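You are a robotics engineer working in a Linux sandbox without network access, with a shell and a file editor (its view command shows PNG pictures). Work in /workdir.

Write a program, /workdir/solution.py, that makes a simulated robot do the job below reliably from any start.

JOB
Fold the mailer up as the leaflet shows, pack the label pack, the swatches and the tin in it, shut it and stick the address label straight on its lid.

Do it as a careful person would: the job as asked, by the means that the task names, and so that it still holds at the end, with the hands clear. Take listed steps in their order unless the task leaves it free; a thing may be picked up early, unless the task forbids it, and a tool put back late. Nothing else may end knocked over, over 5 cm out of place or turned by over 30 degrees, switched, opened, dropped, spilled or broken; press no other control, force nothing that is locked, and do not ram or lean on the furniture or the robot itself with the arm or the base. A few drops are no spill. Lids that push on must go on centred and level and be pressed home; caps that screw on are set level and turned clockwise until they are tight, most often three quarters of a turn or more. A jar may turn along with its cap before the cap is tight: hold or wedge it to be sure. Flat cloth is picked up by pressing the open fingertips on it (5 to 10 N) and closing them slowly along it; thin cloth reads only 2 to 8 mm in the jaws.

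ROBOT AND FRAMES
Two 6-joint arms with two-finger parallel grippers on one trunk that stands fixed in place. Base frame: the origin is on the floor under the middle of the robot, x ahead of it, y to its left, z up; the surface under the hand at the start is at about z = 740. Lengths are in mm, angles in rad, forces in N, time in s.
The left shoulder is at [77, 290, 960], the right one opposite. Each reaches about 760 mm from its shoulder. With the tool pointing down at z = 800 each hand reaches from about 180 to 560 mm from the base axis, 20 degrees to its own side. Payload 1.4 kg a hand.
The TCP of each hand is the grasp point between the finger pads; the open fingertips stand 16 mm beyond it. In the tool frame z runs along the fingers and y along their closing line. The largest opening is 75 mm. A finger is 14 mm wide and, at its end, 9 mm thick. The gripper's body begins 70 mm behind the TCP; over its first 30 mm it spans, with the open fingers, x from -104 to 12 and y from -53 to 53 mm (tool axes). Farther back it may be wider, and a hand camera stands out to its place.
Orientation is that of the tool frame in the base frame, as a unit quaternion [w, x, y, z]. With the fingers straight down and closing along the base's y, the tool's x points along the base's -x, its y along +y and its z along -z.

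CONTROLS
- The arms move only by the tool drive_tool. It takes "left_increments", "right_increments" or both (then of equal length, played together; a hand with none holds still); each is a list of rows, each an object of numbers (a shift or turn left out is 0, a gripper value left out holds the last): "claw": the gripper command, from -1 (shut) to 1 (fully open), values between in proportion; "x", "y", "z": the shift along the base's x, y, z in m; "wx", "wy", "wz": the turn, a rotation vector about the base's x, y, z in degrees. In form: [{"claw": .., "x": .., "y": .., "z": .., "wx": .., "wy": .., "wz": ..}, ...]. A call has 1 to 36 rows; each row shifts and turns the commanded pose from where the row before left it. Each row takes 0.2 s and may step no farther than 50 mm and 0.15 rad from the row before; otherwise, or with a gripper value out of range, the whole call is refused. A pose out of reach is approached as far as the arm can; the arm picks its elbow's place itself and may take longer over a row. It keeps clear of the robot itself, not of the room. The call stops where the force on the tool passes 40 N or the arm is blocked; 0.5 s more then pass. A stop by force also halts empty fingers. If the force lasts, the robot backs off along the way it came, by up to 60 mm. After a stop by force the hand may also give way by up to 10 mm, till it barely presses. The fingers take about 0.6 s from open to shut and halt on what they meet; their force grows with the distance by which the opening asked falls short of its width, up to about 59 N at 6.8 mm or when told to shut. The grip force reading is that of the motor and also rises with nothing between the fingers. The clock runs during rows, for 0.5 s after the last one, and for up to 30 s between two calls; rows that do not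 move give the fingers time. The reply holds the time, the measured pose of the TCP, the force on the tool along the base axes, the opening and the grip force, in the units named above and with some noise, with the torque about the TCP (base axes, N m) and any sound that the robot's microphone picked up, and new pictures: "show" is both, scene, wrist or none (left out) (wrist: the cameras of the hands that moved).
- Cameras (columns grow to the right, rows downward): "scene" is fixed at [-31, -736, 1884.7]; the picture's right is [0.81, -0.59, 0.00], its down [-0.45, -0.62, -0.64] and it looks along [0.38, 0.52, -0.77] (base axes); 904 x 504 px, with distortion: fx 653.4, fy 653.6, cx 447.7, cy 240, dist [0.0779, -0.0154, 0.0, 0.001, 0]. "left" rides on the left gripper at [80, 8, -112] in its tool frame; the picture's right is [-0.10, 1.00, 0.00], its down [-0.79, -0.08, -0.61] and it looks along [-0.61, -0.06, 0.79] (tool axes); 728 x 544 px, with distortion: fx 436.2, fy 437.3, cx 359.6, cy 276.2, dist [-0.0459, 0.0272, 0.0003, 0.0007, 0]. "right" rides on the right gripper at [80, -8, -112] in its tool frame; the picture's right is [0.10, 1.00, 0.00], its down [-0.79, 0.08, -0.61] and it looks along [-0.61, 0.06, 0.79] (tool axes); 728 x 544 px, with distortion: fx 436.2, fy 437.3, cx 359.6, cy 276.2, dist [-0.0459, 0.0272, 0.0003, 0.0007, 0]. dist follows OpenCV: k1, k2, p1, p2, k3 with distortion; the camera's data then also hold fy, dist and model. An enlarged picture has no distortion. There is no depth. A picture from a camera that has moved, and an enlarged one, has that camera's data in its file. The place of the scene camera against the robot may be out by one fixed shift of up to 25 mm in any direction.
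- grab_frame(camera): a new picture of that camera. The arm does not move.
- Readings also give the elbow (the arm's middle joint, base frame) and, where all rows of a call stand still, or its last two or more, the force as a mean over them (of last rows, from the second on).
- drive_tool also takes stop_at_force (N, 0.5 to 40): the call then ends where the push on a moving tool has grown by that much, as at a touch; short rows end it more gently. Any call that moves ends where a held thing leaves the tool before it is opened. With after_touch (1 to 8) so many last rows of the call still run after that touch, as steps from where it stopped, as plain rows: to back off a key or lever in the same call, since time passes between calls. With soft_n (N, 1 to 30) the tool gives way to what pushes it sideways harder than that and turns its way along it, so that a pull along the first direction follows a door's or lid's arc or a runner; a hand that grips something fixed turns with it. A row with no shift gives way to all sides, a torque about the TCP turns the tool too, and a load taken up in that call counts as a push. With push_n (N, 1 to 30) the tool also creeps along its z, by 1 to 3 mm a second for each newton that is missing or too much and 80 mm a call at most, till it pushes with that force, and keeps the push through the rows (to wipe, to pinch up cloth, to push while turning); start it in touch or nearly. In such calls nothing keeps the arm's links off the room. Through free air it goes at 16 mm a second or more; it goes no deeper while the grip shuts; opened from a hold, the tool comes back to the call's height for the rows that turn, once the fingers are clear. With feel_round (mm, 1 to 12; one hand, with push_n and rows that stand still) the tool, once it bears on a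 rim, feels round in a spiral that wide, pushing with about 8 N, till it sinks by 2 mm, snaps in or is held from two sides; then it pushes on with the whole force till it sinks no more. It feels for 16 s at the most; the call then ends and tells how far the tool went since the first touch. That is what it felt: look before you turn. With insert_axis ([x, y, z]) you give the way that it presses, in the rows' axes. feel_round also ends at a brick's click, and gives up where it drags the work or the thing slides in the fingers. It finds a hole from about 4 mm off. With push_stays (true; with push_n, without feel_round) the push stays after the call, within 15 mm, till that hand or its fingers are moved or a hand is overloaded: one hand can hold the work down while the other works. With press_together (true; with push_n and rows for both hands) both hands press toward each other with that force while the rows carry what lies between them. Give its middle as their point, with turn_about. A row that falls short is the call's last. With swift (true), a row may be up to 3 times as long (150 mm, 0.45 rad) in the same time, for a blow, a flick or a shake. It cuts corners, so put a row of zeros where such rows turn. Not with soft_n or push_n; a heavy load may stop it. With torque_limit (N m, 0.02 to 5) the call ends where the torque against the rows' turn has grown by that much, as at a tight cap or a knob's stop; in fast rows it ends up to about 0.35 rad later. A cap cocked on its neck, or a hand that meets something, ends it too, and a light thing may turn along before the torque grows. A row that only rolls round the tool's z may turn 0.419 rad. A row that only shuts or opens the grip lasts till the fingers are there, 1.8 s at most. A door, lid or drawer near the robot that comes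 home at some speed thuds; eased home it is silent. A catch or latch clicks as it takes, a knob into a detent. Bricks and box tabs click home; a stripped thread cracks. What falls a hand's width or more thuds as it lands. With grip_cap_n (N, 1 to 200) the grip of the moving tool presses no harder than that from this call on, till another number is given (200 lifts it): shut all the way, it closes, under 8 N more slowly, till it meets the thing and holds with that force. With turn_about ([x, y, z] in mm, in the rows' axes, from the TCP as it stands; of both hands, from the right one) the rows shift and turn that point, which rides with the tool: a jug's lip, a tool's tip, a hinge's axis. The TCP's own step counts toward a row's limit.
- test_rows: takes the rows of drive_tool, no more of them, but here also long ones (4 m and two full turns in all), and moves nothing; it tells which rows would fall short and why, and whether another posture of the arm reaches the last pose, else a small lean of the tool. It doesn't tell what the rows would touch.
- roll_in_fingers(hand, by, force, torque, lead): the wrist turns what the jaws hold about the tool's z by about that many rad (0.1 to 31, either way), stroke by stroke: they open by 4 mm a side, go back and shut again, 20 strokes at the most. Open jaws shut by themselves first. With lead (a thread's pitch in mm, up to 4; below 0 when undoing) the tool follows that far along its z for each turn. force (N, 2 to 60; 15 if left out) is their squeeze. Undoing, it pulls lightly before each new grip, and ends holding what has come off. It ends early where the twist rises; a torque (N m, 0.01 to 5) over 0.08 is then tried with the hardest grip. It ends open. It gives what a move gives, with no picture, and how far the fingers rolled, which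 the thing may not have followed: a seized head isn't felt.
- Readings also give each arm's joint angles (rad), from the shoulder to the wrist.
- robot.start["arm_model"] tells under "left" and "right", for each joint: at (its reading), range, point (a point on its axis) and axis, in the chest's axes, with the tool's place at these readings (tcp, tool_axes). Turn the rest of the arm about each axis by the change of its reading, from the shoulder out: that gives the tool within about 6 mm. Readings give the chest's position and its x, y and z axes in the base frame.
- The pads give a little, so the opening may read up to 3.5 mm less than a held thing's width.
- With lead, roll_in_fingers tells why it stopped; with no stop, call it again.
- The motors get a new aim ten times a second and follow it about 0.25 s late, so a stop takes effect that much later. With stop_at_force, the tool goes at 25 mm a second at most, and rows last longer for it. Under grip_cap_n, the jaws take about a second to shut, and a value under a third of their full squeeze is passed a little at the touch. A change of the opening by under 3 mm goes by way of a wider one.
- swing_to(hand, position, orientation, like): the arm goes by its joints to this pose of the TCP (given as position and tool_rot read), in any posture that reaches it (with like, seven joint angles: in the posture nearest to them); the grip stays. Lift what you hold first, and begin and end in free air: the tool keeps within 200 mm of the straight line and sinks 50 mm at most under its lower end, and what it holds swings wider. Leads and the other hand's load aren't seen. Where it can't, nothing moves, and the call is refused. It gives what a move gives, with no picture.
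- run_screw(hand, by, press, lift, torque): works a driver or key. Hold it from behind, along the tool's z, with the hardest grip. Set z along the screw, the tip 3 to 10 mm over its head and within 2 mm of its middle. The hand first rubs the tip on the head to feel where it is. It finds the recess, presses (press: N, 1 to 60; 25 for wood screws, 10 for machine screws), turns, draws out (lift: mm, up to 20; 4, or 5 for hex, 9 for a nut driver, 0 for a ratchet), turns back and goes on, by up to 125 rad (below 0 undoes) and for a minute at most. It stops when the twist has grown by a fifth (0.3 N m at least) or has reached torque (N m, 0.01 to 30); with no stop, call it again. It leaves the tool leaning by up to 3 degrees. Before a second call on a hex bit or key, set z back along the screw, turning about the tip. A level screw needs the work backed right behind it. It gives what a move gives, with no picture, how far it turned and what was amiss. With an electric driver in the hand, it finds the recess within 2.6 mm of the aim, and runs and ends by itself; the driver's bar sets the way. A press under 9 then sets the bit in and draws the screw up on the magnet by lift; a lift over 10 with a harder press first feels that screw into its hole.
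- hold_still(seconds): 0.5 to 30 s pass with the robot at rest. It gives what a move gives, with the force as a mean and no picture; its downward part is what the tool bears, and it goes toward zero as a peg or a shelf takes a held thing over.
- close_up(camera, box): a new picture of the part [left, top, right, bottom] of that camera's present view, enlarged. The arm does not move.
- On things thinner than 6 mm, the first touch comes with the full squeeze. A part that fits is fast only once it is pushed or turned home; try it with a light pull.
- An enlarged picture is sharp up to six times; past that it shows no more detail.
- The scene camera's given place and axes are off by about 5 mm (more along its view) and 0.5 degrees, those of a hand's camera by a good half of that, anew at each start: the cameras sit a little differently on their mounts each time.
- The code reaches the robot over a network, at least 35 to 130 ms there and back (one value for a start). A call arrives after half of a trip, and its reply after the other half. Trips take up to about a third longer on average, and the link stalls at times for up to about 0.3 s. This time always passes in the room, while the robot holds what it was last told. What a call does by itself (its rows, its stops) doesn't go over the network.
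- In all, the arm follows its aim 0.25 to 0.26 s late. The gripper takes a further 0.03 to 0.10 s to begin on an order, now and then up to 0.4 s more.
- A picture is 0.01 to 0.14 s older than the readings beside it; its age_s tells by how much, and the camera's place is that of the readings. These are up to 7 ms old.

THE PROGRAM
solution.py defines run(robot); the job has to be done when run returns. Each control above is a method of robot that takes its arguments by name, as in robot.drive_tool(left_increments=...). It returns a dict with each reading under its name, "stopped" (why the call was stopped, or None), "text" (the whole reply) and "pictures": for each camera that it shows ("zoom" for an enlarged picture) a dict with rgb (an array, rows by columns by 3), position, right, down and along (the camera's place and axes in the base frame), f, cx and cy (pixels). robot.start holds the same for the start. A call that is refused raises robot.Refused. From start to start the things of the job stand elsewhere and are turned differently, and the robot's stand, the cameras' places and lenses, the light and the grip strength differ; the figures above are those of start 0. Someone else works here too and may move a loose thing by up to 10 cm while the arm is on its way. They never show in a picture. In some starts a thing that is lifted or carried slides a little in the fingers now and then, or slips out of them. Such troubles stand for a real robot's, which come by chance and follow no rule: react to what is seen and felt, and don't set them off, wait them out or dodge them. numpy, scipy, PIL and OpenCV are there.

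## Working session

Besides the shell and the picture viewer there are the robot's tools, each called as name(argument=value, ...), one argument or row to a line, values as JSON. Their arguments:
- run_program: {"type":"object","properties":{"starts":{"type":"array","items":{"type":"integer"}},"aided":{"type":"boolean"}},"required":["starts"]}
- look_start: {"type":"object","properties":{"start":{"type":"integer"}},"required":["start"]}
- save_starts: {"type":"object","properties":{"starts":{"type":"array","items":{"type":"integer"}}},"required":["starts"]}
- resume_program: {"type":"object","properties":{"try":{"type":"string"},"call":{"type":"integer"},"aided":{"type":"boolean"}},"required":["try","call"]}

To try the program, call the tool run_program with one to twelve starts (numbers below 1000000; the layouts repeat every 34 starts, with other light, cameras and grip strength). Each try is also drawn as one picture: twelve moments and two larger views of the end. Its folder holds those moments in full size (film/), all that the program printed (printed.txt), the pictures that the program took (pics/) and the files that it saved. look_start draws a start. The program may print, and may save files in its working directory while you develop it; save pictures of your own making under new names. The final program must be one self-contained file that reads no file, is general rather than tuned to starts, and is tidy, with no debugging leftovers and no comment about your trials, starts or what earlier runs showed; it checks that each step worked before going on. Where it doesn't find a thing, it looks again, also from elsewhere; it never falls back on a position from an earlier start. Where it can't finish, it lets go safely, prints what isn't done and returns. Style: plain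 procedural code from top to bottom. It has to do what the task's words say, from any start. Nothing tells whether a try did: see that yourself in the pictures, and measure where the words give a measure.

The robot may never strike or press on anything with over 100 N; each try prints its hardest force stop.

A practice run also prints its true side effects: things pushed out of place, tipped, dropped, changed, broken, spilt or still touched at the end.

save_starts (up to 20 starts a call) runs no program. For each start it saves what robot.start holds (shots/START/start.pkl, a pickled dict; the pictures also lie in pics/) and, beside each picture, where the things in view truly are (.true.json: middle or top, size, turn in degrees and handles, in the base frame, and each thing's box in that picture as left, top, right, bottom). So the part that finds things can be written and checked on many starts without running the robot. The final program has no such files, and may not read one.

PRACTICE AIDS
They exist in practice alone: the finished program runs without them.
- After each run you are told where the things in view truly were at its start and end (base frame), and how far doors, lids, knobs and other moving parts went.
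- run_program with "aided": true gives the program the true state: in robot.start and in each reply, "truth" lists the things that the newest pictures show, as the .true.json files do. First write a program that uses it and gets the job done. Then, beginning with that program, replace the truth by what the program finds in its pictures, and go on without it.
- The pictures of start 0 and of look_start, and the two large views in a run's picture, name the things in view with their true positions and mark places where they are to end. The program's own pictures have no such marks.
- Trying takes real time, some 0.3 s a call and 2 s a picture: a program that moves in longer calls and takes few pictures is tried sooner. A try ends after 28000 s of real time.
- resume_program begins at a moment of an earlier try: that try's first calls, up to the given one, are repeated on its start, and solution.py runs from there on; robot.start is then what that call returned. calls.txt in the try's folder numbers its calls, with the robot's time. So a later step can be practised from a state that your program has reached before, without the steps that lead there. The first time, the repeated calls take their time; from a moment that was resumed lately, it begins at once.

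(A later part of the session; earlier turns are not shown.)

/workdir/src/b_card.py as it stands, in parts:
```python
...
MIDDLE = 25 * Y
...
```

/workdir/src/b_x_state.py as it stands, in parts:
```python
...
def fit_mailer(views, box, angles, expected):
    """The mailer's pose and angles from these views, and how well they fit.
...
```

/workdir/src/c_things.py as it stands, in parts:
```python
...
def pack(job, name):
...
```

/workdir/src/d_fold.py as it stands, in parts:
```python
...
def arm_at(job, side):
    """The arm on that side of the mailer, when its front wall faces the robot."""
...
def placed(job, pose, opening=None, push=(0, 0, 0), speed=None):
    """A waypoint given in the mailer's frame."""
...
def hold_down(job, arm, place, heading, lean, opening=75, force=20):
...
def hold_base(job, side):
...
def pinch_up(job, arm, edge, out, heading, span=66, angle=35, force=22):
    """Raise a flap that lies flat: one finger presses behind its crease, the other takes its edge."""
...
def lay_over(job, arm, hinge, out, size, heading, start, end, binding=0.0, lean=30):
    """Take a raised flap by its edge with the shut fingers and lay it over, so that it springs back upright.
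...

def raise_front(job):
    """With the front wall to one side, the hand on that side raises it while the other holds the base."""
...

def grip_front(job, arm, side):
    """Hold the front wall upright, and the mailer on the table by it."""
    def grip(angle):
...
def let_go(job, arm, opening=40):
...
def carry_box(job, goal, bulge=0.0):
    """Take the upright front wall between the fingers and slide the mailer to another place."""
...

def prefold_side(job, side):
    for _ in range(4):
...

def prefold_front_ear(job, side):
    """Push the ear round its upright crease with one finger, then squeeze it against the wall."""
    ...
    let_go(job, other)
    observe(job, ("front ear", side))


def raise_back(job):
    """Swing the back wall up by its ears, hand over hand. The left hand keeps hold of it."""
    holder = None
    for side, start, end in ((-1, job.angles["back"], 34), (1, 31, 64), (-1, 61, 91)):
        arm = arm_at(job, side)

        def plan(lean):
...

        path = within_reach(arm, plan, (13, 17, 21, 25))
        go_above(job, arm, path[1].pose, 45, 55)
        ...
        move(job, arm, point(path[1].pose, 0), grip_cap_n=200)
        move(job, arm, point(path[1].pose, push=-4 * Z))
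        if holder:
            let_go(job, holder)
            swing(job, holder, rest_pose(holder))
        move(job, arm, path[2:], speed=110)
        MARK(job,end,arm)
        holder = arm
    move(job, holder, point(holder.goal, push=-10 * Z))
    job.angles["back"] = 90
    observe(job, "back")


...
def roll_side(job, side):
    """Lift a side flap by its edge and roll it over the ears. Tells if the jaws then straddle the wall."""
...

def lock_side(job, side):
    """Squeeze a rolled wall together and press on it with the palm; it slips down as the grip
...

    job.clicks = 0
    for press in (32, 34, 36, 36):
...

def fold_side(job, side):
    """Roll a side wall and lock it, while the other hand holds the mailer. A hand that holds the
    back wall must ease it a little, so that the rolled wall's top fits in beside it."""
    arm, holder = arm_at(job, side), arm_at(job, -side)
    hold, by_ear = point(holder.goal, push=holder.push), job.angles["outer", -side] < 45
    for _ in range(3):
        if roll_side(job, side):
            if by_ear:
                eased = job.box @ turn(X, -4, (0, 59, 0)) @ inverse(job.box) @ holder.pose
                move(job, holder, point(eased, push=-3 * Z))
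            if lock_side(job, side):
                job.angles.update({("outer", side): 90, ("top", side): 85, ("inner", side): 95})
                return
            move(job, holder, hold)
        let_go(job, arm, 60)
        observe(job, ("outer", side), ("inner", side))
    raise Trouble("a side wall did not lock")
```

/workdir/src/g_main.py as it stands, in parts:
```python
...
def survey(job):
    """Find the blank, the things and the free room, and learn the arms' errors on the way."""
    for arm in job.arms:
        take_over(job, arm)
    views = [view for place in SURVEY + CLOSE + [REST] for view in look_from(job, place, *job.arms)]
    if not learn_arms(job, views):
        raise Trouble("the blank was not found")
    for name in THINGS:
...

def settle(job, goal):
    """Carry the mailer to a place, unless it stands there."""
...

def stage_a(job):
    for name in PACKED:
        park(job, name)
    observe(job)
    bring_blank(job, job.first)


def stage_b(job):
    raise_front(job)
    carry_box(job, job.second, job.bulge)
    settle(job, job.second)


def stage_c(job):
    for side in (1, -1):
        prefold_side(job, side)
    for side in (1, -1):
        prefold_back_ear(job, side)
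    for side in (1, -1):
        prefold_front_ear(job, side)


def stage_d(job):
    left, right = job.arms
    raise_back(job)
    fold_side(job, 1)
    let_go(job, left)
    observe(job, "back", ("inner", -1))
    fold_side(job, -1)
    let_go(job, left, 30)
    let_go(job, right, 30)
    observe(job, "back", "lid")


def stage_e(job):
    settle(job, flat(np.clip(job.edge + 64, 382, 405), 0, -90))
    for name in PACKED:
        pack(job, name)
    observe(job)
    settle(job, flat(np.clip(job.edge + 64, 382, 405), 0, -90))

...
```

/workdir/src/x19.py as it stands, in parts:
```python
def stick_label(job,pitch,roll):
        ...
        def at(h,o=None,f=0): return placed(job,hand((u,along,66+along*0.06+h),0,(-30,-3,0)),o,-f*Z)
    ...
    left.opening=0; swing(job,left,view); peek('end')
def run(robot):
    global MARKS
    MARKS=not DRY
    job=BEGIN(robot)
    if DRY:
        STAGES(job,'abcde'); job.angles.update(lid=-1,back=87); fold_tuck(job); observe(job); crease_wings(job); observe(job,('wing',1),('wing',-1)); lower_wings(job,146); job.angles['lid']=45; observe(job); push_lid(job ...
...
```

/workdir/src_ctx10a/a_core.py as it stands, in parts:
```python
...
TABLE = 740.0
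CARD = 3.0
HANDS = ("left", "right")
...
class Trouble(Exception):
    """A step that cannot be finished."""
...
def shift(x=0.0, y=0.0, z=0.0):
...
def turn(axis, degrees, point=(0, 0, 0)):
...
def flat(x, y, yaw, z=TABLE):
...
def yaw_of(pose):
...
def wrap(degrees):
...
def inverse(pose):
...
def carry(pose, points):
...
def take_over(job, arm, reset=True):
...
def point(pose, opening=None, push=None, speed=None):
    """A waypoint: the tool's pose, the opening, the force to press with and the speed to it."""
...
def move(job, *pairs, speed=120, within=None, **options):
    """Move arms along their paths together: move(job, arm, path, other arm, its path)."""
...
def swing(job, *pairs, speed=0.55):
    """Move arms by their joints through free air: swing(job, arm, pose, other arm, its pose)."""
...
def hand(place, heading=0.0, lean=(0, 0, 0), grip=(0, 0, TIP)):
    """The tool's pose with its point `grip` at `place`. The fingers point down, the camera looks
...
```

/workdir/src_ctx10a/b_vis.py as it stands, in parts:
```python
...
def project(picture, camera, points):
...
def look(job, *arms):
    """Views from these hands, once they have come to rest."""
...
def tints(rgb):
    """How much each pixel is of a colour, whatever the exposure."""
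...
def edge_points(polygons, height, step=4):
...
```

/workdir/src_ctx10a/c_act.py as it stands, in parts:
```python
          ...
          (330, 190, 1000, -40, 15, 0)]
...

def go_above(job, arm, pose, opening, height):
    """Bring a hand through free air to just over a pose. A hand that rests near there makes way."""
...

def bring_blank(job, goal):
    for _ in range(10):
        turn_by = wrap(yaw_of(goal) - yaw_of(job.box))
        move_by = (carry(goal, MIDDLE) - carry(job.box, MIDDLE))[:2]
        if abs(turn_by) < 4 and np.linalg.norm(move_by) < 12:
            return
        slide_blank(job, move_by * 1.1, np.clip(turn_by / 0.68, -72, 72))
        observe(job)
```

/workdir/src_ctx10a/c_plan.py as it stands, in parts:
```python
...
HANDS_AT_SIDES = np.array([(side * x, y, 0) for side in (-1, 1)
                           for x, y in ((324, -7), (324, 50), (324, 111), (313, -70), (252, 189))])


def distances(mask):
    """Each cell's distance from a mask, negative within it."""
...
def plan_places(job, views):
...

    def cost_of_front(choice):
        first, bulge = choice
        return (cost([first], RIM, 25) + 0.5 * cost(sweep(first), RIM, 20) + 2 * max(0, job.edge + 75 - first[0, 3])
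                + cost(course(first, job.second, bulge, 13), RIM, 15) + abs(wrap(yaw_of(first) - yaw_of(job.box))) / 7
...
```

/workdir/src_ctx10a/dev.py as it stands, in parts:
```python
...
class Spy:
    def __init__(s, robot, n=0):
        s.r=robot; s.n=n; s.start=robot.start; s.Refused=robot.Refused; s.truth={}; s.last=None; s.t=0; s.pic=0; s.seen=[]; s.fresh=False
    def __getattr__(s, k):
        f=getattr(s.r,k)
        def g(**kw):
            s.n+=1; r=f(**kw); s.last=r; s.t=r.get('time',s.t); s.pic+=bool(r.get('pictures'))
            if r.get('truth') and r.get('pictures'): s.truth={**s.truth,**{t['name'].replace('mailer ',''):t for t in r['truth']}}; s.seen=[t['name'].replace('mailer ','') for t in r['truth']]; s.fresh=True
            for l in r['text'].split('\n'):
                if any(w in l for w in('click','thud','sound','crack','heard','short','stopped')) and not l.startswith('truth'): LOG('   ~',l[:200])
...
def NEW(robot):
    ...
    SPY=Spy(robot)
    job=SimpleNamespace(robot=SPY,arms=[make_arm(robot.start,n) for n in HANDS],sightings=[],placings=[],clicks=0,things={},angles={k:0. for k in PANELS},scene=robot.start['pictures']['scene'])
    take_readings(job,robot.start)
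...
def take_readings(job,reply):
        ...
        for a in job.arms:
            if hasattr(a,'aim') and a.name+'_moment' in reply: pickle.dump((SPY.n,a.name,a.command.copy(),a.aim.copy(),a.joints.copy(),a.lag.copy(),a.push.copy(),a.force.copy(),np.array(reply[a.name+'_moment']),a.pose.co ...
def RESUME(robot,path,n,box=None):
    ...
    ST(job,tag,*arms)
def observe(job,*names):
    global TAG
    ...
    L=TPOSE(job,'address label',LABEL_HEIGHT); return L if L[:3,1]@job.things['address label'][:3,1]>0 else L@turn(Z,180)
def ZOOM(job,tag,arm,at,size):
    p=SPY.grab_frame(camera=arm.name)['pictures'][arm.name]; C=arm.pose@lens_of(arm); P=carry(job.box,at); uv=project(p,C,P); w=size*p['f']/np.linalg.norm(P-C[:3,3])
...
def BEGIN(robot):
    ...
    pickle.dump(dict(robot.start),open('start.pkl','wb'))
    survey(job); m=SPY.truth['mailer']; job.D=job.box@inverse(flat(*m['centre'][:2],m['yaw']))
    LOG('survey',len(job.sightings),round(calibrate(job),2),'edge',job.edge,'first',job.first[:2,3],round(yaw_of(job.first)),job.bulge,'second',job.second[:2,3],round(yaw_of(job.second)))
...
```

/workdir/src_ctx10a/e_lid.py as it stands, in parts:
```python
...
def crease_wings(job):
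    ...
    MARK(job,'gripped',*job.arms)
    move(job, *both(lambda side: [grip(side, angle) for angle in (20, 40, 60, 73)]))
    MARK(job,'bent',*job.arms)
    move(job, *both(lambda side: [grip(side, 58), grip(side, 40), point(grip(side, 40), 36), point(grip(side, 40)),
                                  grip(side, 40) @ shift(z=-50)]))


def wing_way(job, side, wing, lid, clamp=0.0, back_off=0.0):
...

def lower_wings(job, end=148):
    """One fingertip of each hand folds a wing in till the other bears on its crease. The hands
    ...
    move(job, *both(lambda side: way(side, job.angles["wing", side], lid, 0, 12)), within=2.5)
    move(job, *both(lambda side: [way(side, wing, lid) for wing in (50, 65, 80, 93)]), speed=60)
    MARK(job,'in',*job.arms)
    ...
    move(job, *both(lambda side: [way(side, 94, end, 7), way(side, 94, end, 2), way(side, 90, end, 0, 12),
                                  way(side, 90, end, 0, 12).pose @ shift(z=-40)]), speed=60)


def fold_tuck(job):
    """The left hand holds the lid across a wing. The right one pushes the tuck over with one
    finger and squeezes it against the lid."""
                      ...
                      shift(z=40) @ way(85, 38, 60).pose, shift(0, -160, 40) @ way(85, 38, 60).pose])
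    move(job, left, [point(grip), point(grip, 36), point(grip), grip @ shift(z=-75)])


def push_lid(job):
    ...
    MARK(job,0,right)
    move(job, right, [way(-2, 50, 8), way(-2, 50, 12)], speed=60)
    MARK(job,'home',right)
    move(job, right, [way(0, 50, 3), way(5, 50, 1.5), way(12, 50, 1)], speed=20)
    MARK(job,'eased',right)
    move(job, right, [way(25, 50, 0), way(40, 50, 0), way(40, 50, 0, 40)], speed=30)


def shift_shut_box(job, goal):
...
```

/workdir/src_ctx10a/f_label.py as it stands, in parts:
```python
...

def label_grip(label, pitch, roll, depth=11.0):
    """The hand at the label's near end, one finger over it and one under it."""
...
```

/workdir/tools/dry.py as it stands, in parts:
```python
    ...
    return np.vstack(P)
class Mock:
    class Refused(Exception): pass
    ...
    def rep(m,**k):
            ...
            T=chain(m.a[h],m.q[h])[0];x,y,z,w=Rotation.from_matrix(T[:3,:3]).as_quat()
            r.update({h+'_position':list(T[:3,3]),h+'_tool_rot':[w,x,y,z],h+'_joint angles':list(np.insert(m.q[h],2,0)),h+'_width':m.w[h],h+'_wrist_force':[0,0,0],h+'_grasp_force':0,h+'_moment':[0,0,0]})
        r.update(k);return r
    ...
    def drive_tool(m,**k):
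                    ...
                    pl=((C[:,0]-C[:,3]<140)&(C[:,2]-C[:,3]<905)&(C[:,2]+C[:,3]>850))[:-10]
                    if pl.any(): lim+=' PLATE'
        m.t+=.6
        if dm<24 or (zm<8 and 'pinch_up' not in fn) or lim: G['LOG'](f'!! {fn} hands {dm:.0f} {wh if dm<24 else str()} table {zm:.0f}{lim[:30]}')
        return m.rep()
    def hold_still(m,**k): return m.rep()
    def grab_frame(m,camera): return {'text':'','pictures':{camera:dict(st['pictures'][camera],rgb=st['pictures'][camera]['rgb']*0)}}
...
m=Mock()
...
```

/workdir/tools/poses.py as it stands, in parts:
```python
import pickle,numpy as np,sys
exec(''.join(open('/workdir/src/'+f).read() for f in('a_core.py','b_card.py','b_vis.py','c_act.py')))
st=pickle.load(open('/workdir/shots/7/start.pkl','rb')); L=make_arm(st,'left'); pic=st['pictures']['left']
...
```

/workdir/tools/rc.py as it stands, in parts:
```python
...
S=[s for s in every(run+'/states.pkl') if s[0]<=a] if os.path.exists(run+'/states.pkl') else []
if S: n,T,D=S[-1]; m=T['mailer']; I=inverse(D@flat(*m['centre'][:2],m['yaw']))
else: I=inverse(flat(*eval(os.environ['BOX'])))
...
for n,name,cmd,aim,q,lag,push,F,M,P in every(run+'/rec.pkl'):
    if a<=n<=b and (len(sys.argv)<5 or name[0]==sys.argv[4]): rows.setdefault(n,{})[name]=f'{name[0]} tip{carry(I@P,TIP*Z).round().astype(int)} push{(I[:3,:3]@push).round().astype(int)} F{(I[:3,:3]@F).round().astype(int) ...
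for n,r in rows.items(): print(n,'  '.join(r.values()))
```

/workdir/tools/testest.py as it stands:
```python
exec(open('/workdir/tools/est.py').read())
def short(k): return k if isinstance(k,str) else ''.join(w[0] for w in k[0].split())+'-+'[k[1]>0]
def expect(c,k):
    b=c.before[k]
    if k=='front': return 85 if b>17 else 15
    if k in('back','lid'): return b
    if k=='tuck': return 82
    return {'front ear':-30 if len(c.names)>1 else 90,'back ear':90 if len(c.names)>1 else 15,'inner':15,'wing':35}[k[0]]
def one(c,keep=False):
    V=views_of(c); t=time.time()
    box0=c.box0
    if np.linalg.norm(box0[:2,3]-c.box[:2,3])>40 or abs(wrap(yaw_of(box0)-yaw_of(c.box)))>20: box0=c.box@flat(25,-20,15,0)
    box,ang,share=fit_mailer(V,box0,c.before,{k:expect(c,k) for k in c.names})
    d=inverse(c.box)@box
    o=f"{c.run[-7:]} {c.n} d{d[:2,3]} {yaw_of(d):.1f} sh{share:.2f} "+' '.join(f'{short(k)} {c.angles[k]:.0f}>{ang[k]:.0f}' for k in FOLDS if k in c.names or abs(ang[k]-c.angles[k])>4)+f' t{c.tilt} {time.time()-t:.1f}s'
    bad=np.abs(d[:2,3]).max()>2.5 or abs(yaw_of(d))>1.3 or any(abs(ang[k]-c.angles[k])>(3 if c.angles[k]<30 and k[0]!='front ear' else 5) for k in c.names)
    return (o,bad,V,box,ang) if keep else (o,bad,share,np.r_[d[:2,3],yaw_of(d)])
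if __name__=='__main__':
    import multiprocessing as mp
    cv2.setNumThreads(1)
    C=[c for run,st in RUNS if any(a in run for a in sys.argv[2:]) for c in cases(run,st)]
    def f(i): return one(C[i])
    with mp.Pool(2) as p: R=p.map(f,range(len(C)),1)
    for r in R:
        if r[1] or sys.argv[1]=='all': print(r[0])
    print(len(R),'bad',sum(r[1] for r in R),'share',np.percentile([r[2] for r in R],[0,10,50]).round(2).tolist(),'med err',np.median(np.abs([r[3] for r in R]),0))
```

View /workdir/v/a.png

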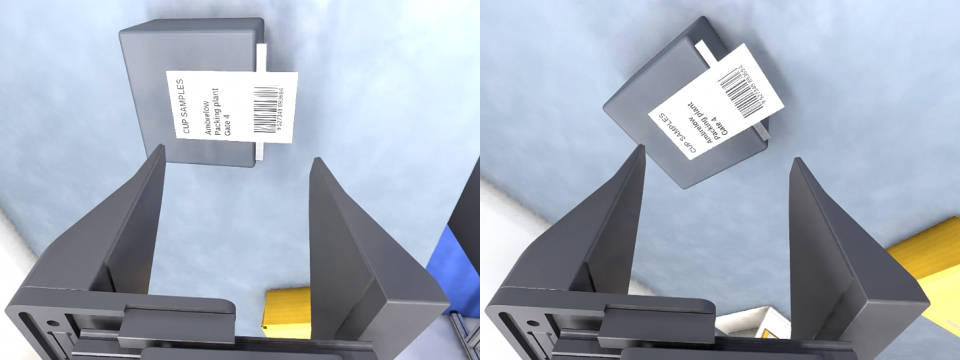

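```bash
cd /workdir; cat > tools/ed.py <<'E'
import re,os
os.chdir('/workdir/src')
def sub(path,a,b,n=1):
    s=open(path).read(); assert a in s,(path,a); open(path,'w').write(s.replace(a,b,n))
def cut(path,a,b,new):
    s=open(path).read(); i=s.index(a); j=s.index(b,i) if b else len(s); open(path,'w').write(s[:i]+new+s[j:])
E
python3 - <<'E'
exec(open('/workdir/tools/ed.py').read())
sub('f_label.py','def label_grip','''LABEL_EDGE = edge_points([np.array([(-30, -52.5), (30, -52.5), (30, 52.5), (-30, 52.5)])], 0, 3)


def fit_label(views, pose, reaches=(24, 16, 10, 6, 4, 3)):
    """Fit the flat label's edges. Gives its pose and the share of the edges that was found."""
    points, directions = LABEL_EDGE
    papers = [np.where(view.hidden, np.nan, cv2.morphologyEx(view.tints["white"] * 255, cv2.MORPH_CLOSE, np.ones((9, 9))))
              for view in views]
    for reach in reaches:
        matches = [find_edges(view, paper, view.camera, carry(pose, points), directions @ pose[:3, :3].T, reach, 18)
                   for view, paper in zip(views, papers)]

        def misses(change):
            places = carry(pose @ flat(*change), points)
            return np.concatenate([((found - project(view.picture, view.camera, places)) * normals).sum(1)[good]
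                                   for view, (found, normals, good, _) in zip(views, matches)] + [change / (9, 9, 9, 0.3)])

        fit = least_squares(misses, np.zeros(4), loss="cauchy", f_scale=reach / 4)
        pose = pose @ flat(*fit.x)
    return pose, np.sum(np.abs(fit.fun[:-4]) < 1.5) / max(60, sum(match[3].sum() for match in matches))


def see_label(job):
    """The label's pose on its feeder, from close by."""
    right, name = job.arms[1], "address label"
    right.opening = 75
    for _ in range(3):
        place, views = job.things[name][:3, 3], []
        heading = wrist_heading(right, place)
        for turned in (95, 60):
            swing(job, right, within_reach(right, lambda lean: [
                hand(place, heading + turned, carry(turn(Z, heading), -lean * X), (-20, 0, 125))])[0])
            views += look(job, right)
        pose, share = fit_label(views, job.things[name])
        LOG('label fit',round(share,2),(inverse(job.things[name])@pose)[:3,3])
        if share > 0.55:
            return pose
        look_from(job, REST, right)
        seek(job, right, name)
    raise Trouble("the address label could not be made out")


def label_grip''')
# ---- observing, retries
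sub('c_act.py','def go_above','''def observe(job, expected=None):
    """Look at the mailer with the free hands. The creases for which an angle is expected have just been worked."""
    free = [arm for arm in job.arms if not arm.push.any()]
    for arm in free:
        arm.opening = 75
    views = look_from(job, REST, *free)
    fits = [fit_mailer(views, job.box, job.angles, expected or {})]
    if fits[0][2] < 0.6:
        views += look_from(job, SURVEY[3], *free)
        look_from(job, REST, *free)
        fits += [fit_mailer(views, box, job.angles, {**job.angles, **(expected or {})}) for box in (job.box, fits[0][0])]
    box, angles, share = max(fits, key=lambda fit: fit[2])
    CHECK(job,box,angles,share,expected)
    if share < 0.35:
        raise Trouble("the mailer could not be made out")
    job.box, job.angles = box, angles


def withdraw(job):
    """Let go of whatever the hands hold and lift them clear."""
    for arm in job.arms:
        take_over(job, arm)
    for arm in job.arms:
        for way in (arm.goal @ shift(z=-35), arm.goal):
            if arm.goal[2, 3] < TABLE + 190:
                try:
                    move(job, arm, [point(arm.goal, min(75, arm.width + 18)), point(arm.goal), shift(z=10) @ way,
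                                    shift(z=80) @ way], grip_cap_n=200)
                    break
                except Trouble:
                    take_over(job, arm)


def go_above''')
cut('c_act.py','def bring_blank',None,'''def bring_blank(job, goal):
    for _ in range(10):
        turn_by = wrap(yaw_of(goal) - yaw_of(job.box))
        move_by = (carry(goal, MIDDLE) - carry(job.box, MIDDLE))[:2]
        if abs(turn_by) < 4 and np.linalg.norm(move_by) < 12:
            return
        stroke = np.clip(turn_by / 0.68, -72, 72)
        slide_blank(job, move_by * 1.1, stroke)
        job.box = shift(*move_by) @ job.box @ turn(Z, 0.66 * stroke, MIDDLE)
        observe(job)
''')
p='d_fold.py'
cut(p,'def raise_front','def grip_front','''def pinch_front(job):
    """With the front wall to one side, the hand on that side raises it."""
    far = np.sign(job.box[0, 0])
    pinch_up(job, job.arms[int(far > 0)], np.array([-50 * far, -121.6, 0]), -Y, 90 - 90 * far)
    return {"front": job.angles["front"] + 10}


def lay_front(job):
    far = np.sign(job.box[0, 0])
    holder, arm = job.arms[::int(far)]
    hold_down(job, holder, (-45 * far, 26, 0), -90, 36 * Y, force=22)
    lay_over(job, arm, np.array([62 * far, -59, CARD / 2]), -Y, (62.6, 190), 90 - 90 * far,
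             job.angles["front"], 161 if job.angles["front"] < 70 else 164, 0.35)
    let_up(job, holder)
    return {"front": 85, ("front ear", -1): -30, ("front ear", 1): -30}


''')
cut(p,'def prefold_side','def prefold_front_ear','''def pinch_side(job, side):
    pinch_up(job, arm_at(job, side), np.array([side * 228.2, 0, 0]), side * X, 90, span=66, angle=40)
    return {("inner", side): job.angles["inner", side] + 10}


def pinch_back_ear(job, side):
    pinch_up(job, arm_at(job, side), np.array([side * 149.3, 82, 0]), side * X, 90, span=60)
    return {("back ear", side): job.angles["back ear", side] + 10}


def lay_back_ear(job, side):
    hold_base(job, -side)
    lay_over(job, arm_at(job, side), np.array([side * 95, 85, CARD / 2]), side * X, (54.3, 58), 90,
             job.angles["back ear", side], 165)
    let_up(job, arm_at(job, -side))
    return {("back ear", side): 90}


''')
sub(p,'def prefold_front_ear','def fold_front_ear')
sub(p,'''    observe(job, ("front ear", side))
''','''    return {("front ear", side): 90}
''')
sub(p,'''    holder = None
    for side, start, end in ((-1, job.angles["back"], 34), (1, 31, 64), (-1, 61, 91)):
        arm = arm_at(job, side)
''','''    holder, start = None, job.angles["back"]
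    for side, end in ((-1, 34), (1, 64), (-1, 91))[int(np.searchsorted((22, 42), start)):]:
        arm = arm_at(job, side)
''')
sub(p,'''        move(job, arm, point(path[1].pose, push=-4 * Z))
        if holder:''','''        move(job, arm, point(path[1].pose, push=-4 * Z))
        if arm.width < 0.8:
            raise Trouble("a back ear was missed")
        if holder:''')
sub(p,'(13, 17, 21, 25)','(13, 17, 21, 25, 30, 35)')
sub(p,'''        holder = arm
    move(job, holder, point(holder.goal, push=-10 * Z))
    job.angles["back"] = 90
    observe(job, "back")
''','''        holder, start = arm, end - 3
    move(job, holder, point(holder.goal, push=-10 * Z))
    observe(job, {"back": 90})
    if job.angles["back"] < 80:
        raise Trouble("the back wall did not come up")
''')
cut(p,'def lock_side','    job.clicks = 0','''def astride(job, side, height, opening, press, tilt=4):
    """A waypoint with the jaws astride a side wall and the palm over its top."""
    pose = turn(Y, -side * tilt, (side * 95, 0, 35)) @ hand((side * 95, 45, height), 90, -52 * Y)
    return placed(job, pose, opening, -press * Z)


def hold_wall(job, side):
    arm = arm_at(job, side)
    go_above(job, arm, astride(job, side, 17, 30, 0, -2).pose, 30, 65)
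    arm.touch = np.array([0, 0, -85.0])
    move(job, arm, [astride(job, side, *stage, -2) for stage in ((30, 30, 0), (19, 30, 4), (17, 17, 14))], speed=50)


def lock_side(job, side):
    """Squeeze a rolled wall together and press on it with the palm; it slips down as the grip
    eases, till its tabs click. The hand stays on the wall to hold the mailer."""
    arm = arm_at(job, side)

    def way(*values):
        return astride(job, side, *values)

''')
cut(p,'def fold_side',None,'''def fold_side(job, side):
    """Roll a side wall and lock it. For the right one the left hand holds the back wall up, and must ease
    it a little so that the rolled wall's top fits in beside it. For the left one the right hand holds the right wall."""
    arm, holder = arm_at(job, side), arm_at(job, -side)
    if side > 0:
        raise_back(job)
    elif not holder.push.any():
        hold_wall(job, -side)
    hold = point(holder.goal, push=holder.push)
    for _ in range(2):
        if roll_side(job, side):
            if side > 0:
                eased = job.box @ turn(X, -4, (0, 59, 0)) @ inverse(job.box) @ holder.pose
                move(job, holder, point(eased, push=-3 * Z))
            if lock_side(job, side):
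                job.angles.update({("outer", side): 90, ("top", side): 84, ("inner", side): 96, "back": 85,
                                   ("front ear", side): 90, ("back ear", side): 90})
                job.locked.append(side)
                let_go(job, job.arms[0], 35)
                if side < 0:
                    let_go(job, holder, 30)
                return {"back": 85, "lid": 0}
            move(job, holder, hold)
        let_go(job, arm, 60)
        observe(job, {("outer", side): 45, ("inner", side): 65})
    raise Trouble("a side wall did not lock")


def settle(job, far=20, askew=5):
    """Bring the mailer back to its working place, if it has strayed."""
    for _ in range(3):
        if (np.linalg.norm(job.box[:2, 3] - job.place[:2, 3]) > far
                or abs(wrap(yaw_of(job.box) - yaw_of(job.place))) > askew):
            if job.angles["front"] > 70:
                carry_box(job, job.place)
            elif job.angles["front"] < 30:
                bring_blank(job, job.place)


def work(job, task, is_done, step, *details, tries=3, **limits):
    """Repeat a step till it is done. A step gives the angles that it should have left the creases at."""
    for _ in range(tries):
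        if is_done():
            return
        try:
            if not any(arm.push.any() for arm in job.arms):
                settle(job, **limits)
            observe(job, step(job, *details))
        except Trouble as trouble:
            LOG('TROUBLE',task,trouble)
            withdraw(job)
            observe(job, job.angles)
    if not is_done():
        raise Trouble(f"could not {task}")


def fold(job, crease, least, step, *details, **options):
    """Repeat a step till a crease stands at this angle or beyond."""
    name = crease if isinstance(crease, str) else f"{HANDS[crease[1] > 0]} {crease[0]}"
    work(job, f"fold the {name} flap", lambda: job.angles[crease] > least, step, *details, **options)
''')
p='e_lid.py'
sub(p,'''                                  grip(side, 40) @ shift(z=-50)]))
''','''                                  grip(side, 40) @ shift(z=-50)]))
    return {("wing", -1): 35, ("wing", 1): 35, "lid": 0}
''')
sub(p,'''    move(job, *both(lambda side: [grip(side, angle) for angle in (20, 40, 60, 73)]))''','''    move(job, *both(lambda side: [grip(side, angle) for angle in np.linspace(start[side], 73, 5)[1:]]))''')
sub(p,'''    for arm in job.arms:
        arm.opening = 36
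    swing(job, *both(lambda side: grip(side, 0) @ shift(z=-42)))
    move(job, *both(lambda side: point(grip(side, 0), speed=70)), within=2.5, grip_cap_n=200)
    move(job, *both(lambda side: point(grip(side, 0), 0)))''','''    start = {side: job.angles["wing", side] for side in (-1, 1)}
    for arm in job.arms:
        arm.opening = 36
    swing(job, *both(lambda side: grip(side, start[side]) @ shift(z=-42)))
    move(job, *both(lambda side: point(grip(side, start[side]), speed=70)), within=2.5, grip_cap_n=200)
    move(job, *both(lambda side: point(grip(side, start[side]), 0)))''')
sub(p,'def lower_wings(job, end=148)','def lower_wings(job, end=146)')
sub(p,'''[way(side, wing, lid) for wing in (50, 65, 80, 93)]''','''[way(side, wing, lid) for wing in np.linspace(job.angles["wing", side], 93, 5)[1:]]''')
sub(p,'''shift(z=-40)]), speed=60)


def fold_tuck''','''shift(z=-40)]), speed=60)
    return {("wing", -1): 87, ("wing", 1): 87, "lid": 42}


def fold_tuck''')
sub(p,'''grip @ shift(z=-75)])
''','''grip @ shift(z=-75)])
    return {"tuck": 82, "lid": 0}
''')
sub(p,'''    move(job, right, [way(-2, 50, 8), way(-2, 50, 12)], speed=60)
''','''    move(job, right, [way(-2, 50, 8), way(-2, 50, 12)], speed=60)
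    MARK(job,'pressed',right)
    drawn = way(-2, 50, 12, 0, 91).pose
    move(job, right, [point(drawn, push=job.box[:3, :3] @ (0, -5, -14))] * 3, speed=20)
''')
sub(p,'''way(40, 50, 0, 40)], speed=30)
''','''way(40, 50, 0, 40)], speed=30)
    return {"back": 86, "lid": 95, "tuck": 85}
''')
sub('c_plan.py','''    def cost_of_front(choice):
        first, bulge = choice
        return (cost([first], RIM, 25)''','''    def cost_of_front(choice):
        first, bulge = choice
        return (cost([first], np.vstack([RIM, HAND_AT_FRONT * (first[0, 0], 1, 0)]), 25)''')
sub('c_plan.py','def distances','''HAND_AT_FRONT = np.array([(x, -222, 0) for x in (50, 90, 130, 170)])


def distances''')
sub('c_plan.py','(252, 189))])\n\n\n','(252, 189))])\n')
cut('g_main.py','def settle',None,'''def stage_a(job):
    for name in PACKED:
        park(job, name)
    observe(job)
    job.place = job.first
    bring_blank(job, job.first)


def stage_b(job):
    fold(job, "front", 17.5, pinch_front, tries=5)
    fold(job, "front", 70, lay_front)
    if job.angles["front"] < 84:
        observe(job, lay_front(job))
    job.place = job.second
    carry_box(job, job.second, job.bulge)


def stage_c(job):
    for side in (1, -1):
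        fold(job, ("inner", side), 17, pinch_side, side, tries=5)
    for side in (1, -1):
        fold(job, ("back ear", side), 19, pinch_back_ear, side, tries=5)
        fold(job, ("back ear", side), 78, lay_back_ear, side)
    for side in (1, -1):
        fold(job, ("front ear", side), 75, fold_front_ear, side)


def stage_d(job):
    for side in (1, -1):
        work(job, "lock a side wall", lambda: side in job.locked, fold_side, side, far=12, askew=4)


def stage_e(job):
    job.place = flat(np.clip(job.edge + 64, 385, 405), 0, -90)
    settle(job, 15, 4)
    for name in PACKED:
        pack(job, name)
    observe(job)


def stage_f(job):
    exact = dict(far=12, askew=3)
    fold(job, "tuck", 68, fold_tuck, **exact)
    work(job, "crease the wings", lambda: min(job.angles["wing", -1], job.angles["wing", 1]) > 20, crease_wings, **exact)
    fold(job, "lid", 25, lower_wings, **exact)
    fold(job, "lid", 86, push_lid, far=60, askew=15)


def stage_g(job):
    right = job.arms[1]
    shift_shut_box(job, flat(430, -10, -74))
    observe(job, {"lid": 95})
    peel_label(job, see_label(job))
    stick_label(job, 28, -1 if right.pose[:3, 0] @ Y > 0 else 1)
    observe(job, {"lid": 95})
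''')
cut('dev.py','def observe','def ZOOM','''def short(k): return k if isinstance(k,str) else ''.join(w[0] for w in k[0].split())+'-+'[k[1]>0]
def CHECK(job,box,angles,share,expected):
    SPY.fresh=False; T=SPY.truth; seen=set(SPY.recent); SPY.recent=[]
    with open('states.pkl','ab') as f: pickle.dump((SPY.n,dict(T),job.D,box,angles,seen),f)
    o=f'==> ({box[0,3]:.0f},{box[1,3]:.0f},{yaw_of(box):.0f}) sh{share:.2f}'
    if 'mailer' in seen:
        d=inverse(TPOSE(job,'mailer'))@box
        if np.abs(d[:2,3]).max()>2.5 or abs(yaw_of(d))>1.4: o+=f' OFF{d[:2,3]} {yaw_of(d):.1f} t{T["mailer"]["tilt"]}'
    for k in FOLDS:
        t=T[TN[k]]['now'] if TN[k] in seen else None; off=t is not None and abs(t-angles[k])>4
        if off or k in(expected or {}) and (len(expected)<9 or abs(angles[k]-job.angles[k])>4): o+=f' {short(k)}:{angles[k]:.0f}'+(f'!{t:.0f}' if off else '')
    LOG(o)
_ob=observe
def observe(job,expected=None):
    global TAG
    TAG=('observe',expected or {},dict(job.angles),job.box.copy())
    if not DRY: _ob(job,expected); TAG=''; return
    free=[a for a in job.arms if not a.push.any()]
    for a in free: a.opening=75
    look_from(job,REST,*free); job.angles.update(expected or {})
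    if job.angles['front']==0 and getattr(job,'dry',0): job.box=job.first
    job.dry=1
_sl=see_label
def see_label(job):
    global TAG,fit_label
    if DRY: fit_label=lambda v,p:(p,1)
    TAG='label'; p=_sl(job); TAG=''
    if 'address label' in SPY.truth and not DRY: d=inverse(TPOSE(job,'address label',815))@p; LOG('label vs truth',d[:3,3],round((yaw_of(d)+90)%180-90,1))
    return p
''')
sub('dev.py',"s.fresh=True\n","s.fresh=True; s.recent=(s.recent if k=='grab_frame' and kw['camera']!='scene' else [])+s.seen\n            if k=='drive_tool': s.recent=[]\n")
sub('dev.py',"s.fresh=False\n    def __get","s.fresh=False; s.recent=[]\n    def __get")
sub('dev.py',"clicks=0,things={}","clicks=0,locked=[],things={}")
sub('dev.py',"survey(job); m=SPY.truth['mailer']; job.D=job.box@inverse(flat(*m['centre'][:2],m['yaw']))","survey(job); m=SPY.truth.get('mailer'); job.D=job.box@inverse(flat(*m['centre'][:2],m['yaw'])) if m else np.eye(4)")
sub('dev.py',"pickle.dump((SPY.n,a.name,a.command.copy(),a.aim.copy(),a.joints.copy(),a.lag.copy(),","pickle.dump((SPY.n,a.name,a.width,a.aim.copy(),a.joints.copy(),a.lag.copy(),")
s=open('x19.py').read(); s=s[:s.index('def run(')]+"def run(robot):\n    global MARKS\n    MARKS=not DRY\n    STAGES(BEGIN(robot),'abcdefg')\n"; open('x19.py','w').write(s)
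s=open('../tools/rc.py').read()
s=s.replace("if S: n,T,D=S[-1]; m=T['mailer']; I=inverse(D@flat(*m['centre'][:2],m['yaw']))","if S: I=inverse(S[-1][3])").replace("} dq{((q-aim)*1e3).round().astype(int)}'","} w{cmd:.1f}'"); open('../tools/rc.py','w').write(s)
s=open('../tools/dry.py').read()
s=s.replace("                    if pl.any(): lim+=' PLATE'\n","""                    if pl.any(): lim+=' PLATE'
                    if FEED is not None and 'peel' not in fn:
                        Q=np.abs(carry(FEED,C[:,:3]))-(60,59,75); g=(np.linalg.norm(np.maximum(Q,0),axis=1)-C[:,3]).min()
                        if g<12: lim=f' FEEDER {h} {g:.0f}'
""").replace("class Mock:","""FEED=None
if 'JOB' in os.environ: FEED=inverse(pickle.load(open(os.environ['JOB'],'rb'))['things']['address label']@shift(0,30,-75))
class Mock:""").replace("m.w[h],h+'_wrist_force'","max(m.w[h],2),h+'_wrist_force'")
open('../tools/dry.py','w').write(s)
E
cat tools/plan.py | head -30; cat > /tmp/e.py <<'E'
exec(open('/workdir/tools/est.py').read())
job=mkjob('081_start22'); D=list(every('/workdir/runs/086_start22/states.pkl'))[-1][2]
R=[r for r in records('086_start22') if r['tag']=='label']; V=[mkview(job,r,True) for r in R]; m=R[0]['truth']['address label']; T=D@flat(*m['centre'][:2],m['yaw'],815)
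for e in((0,0,0),(8,-8,4),(-10,10,-6)):
  for W in (V,V[:1],V[1:]):
    p,sh=fit_label(W,T@flat(*e,0)); d=inverse(T)@p; print(round(sh,2),d[:3,3],round(yaw_of(d),1),end=' | ')
  print()
E
python3 -W ignore /tmp/e.py
```

```text
exec(open('/workdir/tools/views.py').read())
ims=[]
for run in sys.argv[1:]:
    job=mkjob(run); job.angles={}; job.things={}; V=[mkview(job,r) for r in records(run)[:22]]
    ck=f'/workdir/v/cal_{run}.pkl'
    if os.path.exists(ck):
        job.box,E,job.things=pickle.load(open(ck,'rb'))
        for a,e in zip(job.arms,E): a.error=e
        for v in V: v.camera=camera_of(v)
    else:
        learn_arms(job,V); job.things={n:find_thing(job,V,n) for n in THINGS}; pickle.dump((job.box,[a.error for a in job.arms],job.things),open(ck,'wb'))
    L=job.things['address label']
    if L[:2,1]@(L[:2,3]-job.arms[1].points[0][:2])<0: job.things['address label']=L@turn(Z,180)
    t=time.time(); plan_places(job,V); t=time.time()-t
    pickle.dump({k:v for k,v in job.__dict__.items() if k not in('robot','arms','sightings')},open(f'/workdir/v/job{run.split("start")[1]}.pkl','wb'))
    im=np.full((*job.swept.shape,3),200,np.uint8); im[job.swept<0]=(240,220,150); im[job.clearance<0]=(90,90,90); im[(job.swept<0)&(job.clearance<0)]=(255,0,0); im[job.edge//STEP]=(0,0,255)
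    for P,c in((job.box,(0,0,0)),(job.first,(0,150,0)),(job.second,(200,0,200))): cv2.polylines(im,[plan_cell(carry(P,np.c_[OUTLINE,OUTLINE[:,0]*0]),STEP)],True,c,1)
    o=''
    for n,w in PACKED.items():
        a=job.arms[w.hand]; p=job.things[n][:3,3]; sp=parking_spot(job,a,n); cv2.circle(im,tuple(map(int,plan_cell(p,STEP))),8,(0,0,0),1)
        ok=value_at(job.swept,p)>min(62,value_at(job.swept,sp)-12) and grasp_for(job,a,n,[w.lean])[0] is not None
        if not ok: o+=f' {n[0]}:{value_at(job.swept,p):.0f}->{value_at(job.swept,sp):.0f} lean {grasp_for(job,a,n,(0,15,28,38,45))[1]}'; job.things[n]=flat(*sp[:2],0); cv2.circle(im,tuple(map(int,plan_cell(sp,STEP))),8,(0,120,255),2)
    print(run,f'{t:.1f}s edge',job.edge,'first',job.first[:2,3],round(yaw_of(job.first)),job.bulge,'second',job.second[:2,3],round(yaw_of(job.second)),o)
    im=im[::-1,::-1].copy(); cv2.putText(im,run[9:],(3,15),0,.5,(255,255,255),2); ims.append(im)
sheet(ims,min(len(ims),3),(450,289))
0.96 [-2.5  3.6  1.4] 1.1 | 0.96 [-2.9  3.5  1.1] 1.0 | 0.96 [-2.4  3.8  1. ] 1.1 | 
0.96 [-2.5  3.6  1.4] 1.1 | 0.96 [-2.8  3.5  1.1] 1.0 | 0.96 [-2.4  3.8  1.1] 1.1 | 
0.96 [-2.5  3.6  1.4] 1.1 | 0.96 [-2.8  3.5  1.2] 1.0 | 0.96 [-2.4  3.8  1.1] 1.1 | 
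```

```bash
cd /workdir; ls; wc -l src/*; cat mk
```

```text
__pycache__
l2
l3
last
lg
mk
pics
runs
shots
solution.py
src
src_ctx10a
src_ctx7a
src_ctx8a
src_ctx9a
start0
tools
v
   343 src/a_core.py
    59 src/b_card.py
   289 src/b_vis.py
   101 src/b_wthings.py
   167 src/b_x_state.py
   155 src/c_act.py
    83 src/c_plan.py
   152 src/c_things.py
   392 src/d_fold.py
   163 src/dev.py
    30 src/e1.py
    16 src/e2.py
   154 src/e_lid.py
    93 src/f_label.py
    74 src/g_main.py
    41 src/kin0.py
    48 src/vis0.py
    22 src/x1.py
    33 src/x10.py
    42 src/x11.py
    17 src/x12.py
     7 src/x13.py
    12 src/x14.py
    14 src/x15.py
     7 src/x16.py
     3 src/x17.py
    45 src/x18.py
    42 src/x19.py
    16 src/x2.py
    12 src/x3.py
    17 src/x4.py
    15 src/x5.py
    17 src/x6.py
    33 src/x7.py
     9 src/x8.py
    26 src/x9.py
     9 src/z_wrap.py
  2758 total
#!/bin/bash
cd /workdir; (cat src/[a-w]_*.py 2>/dev/null; cat src/dev.py src/$1; echo; cat src/z_wrap.py) > solution.py
```

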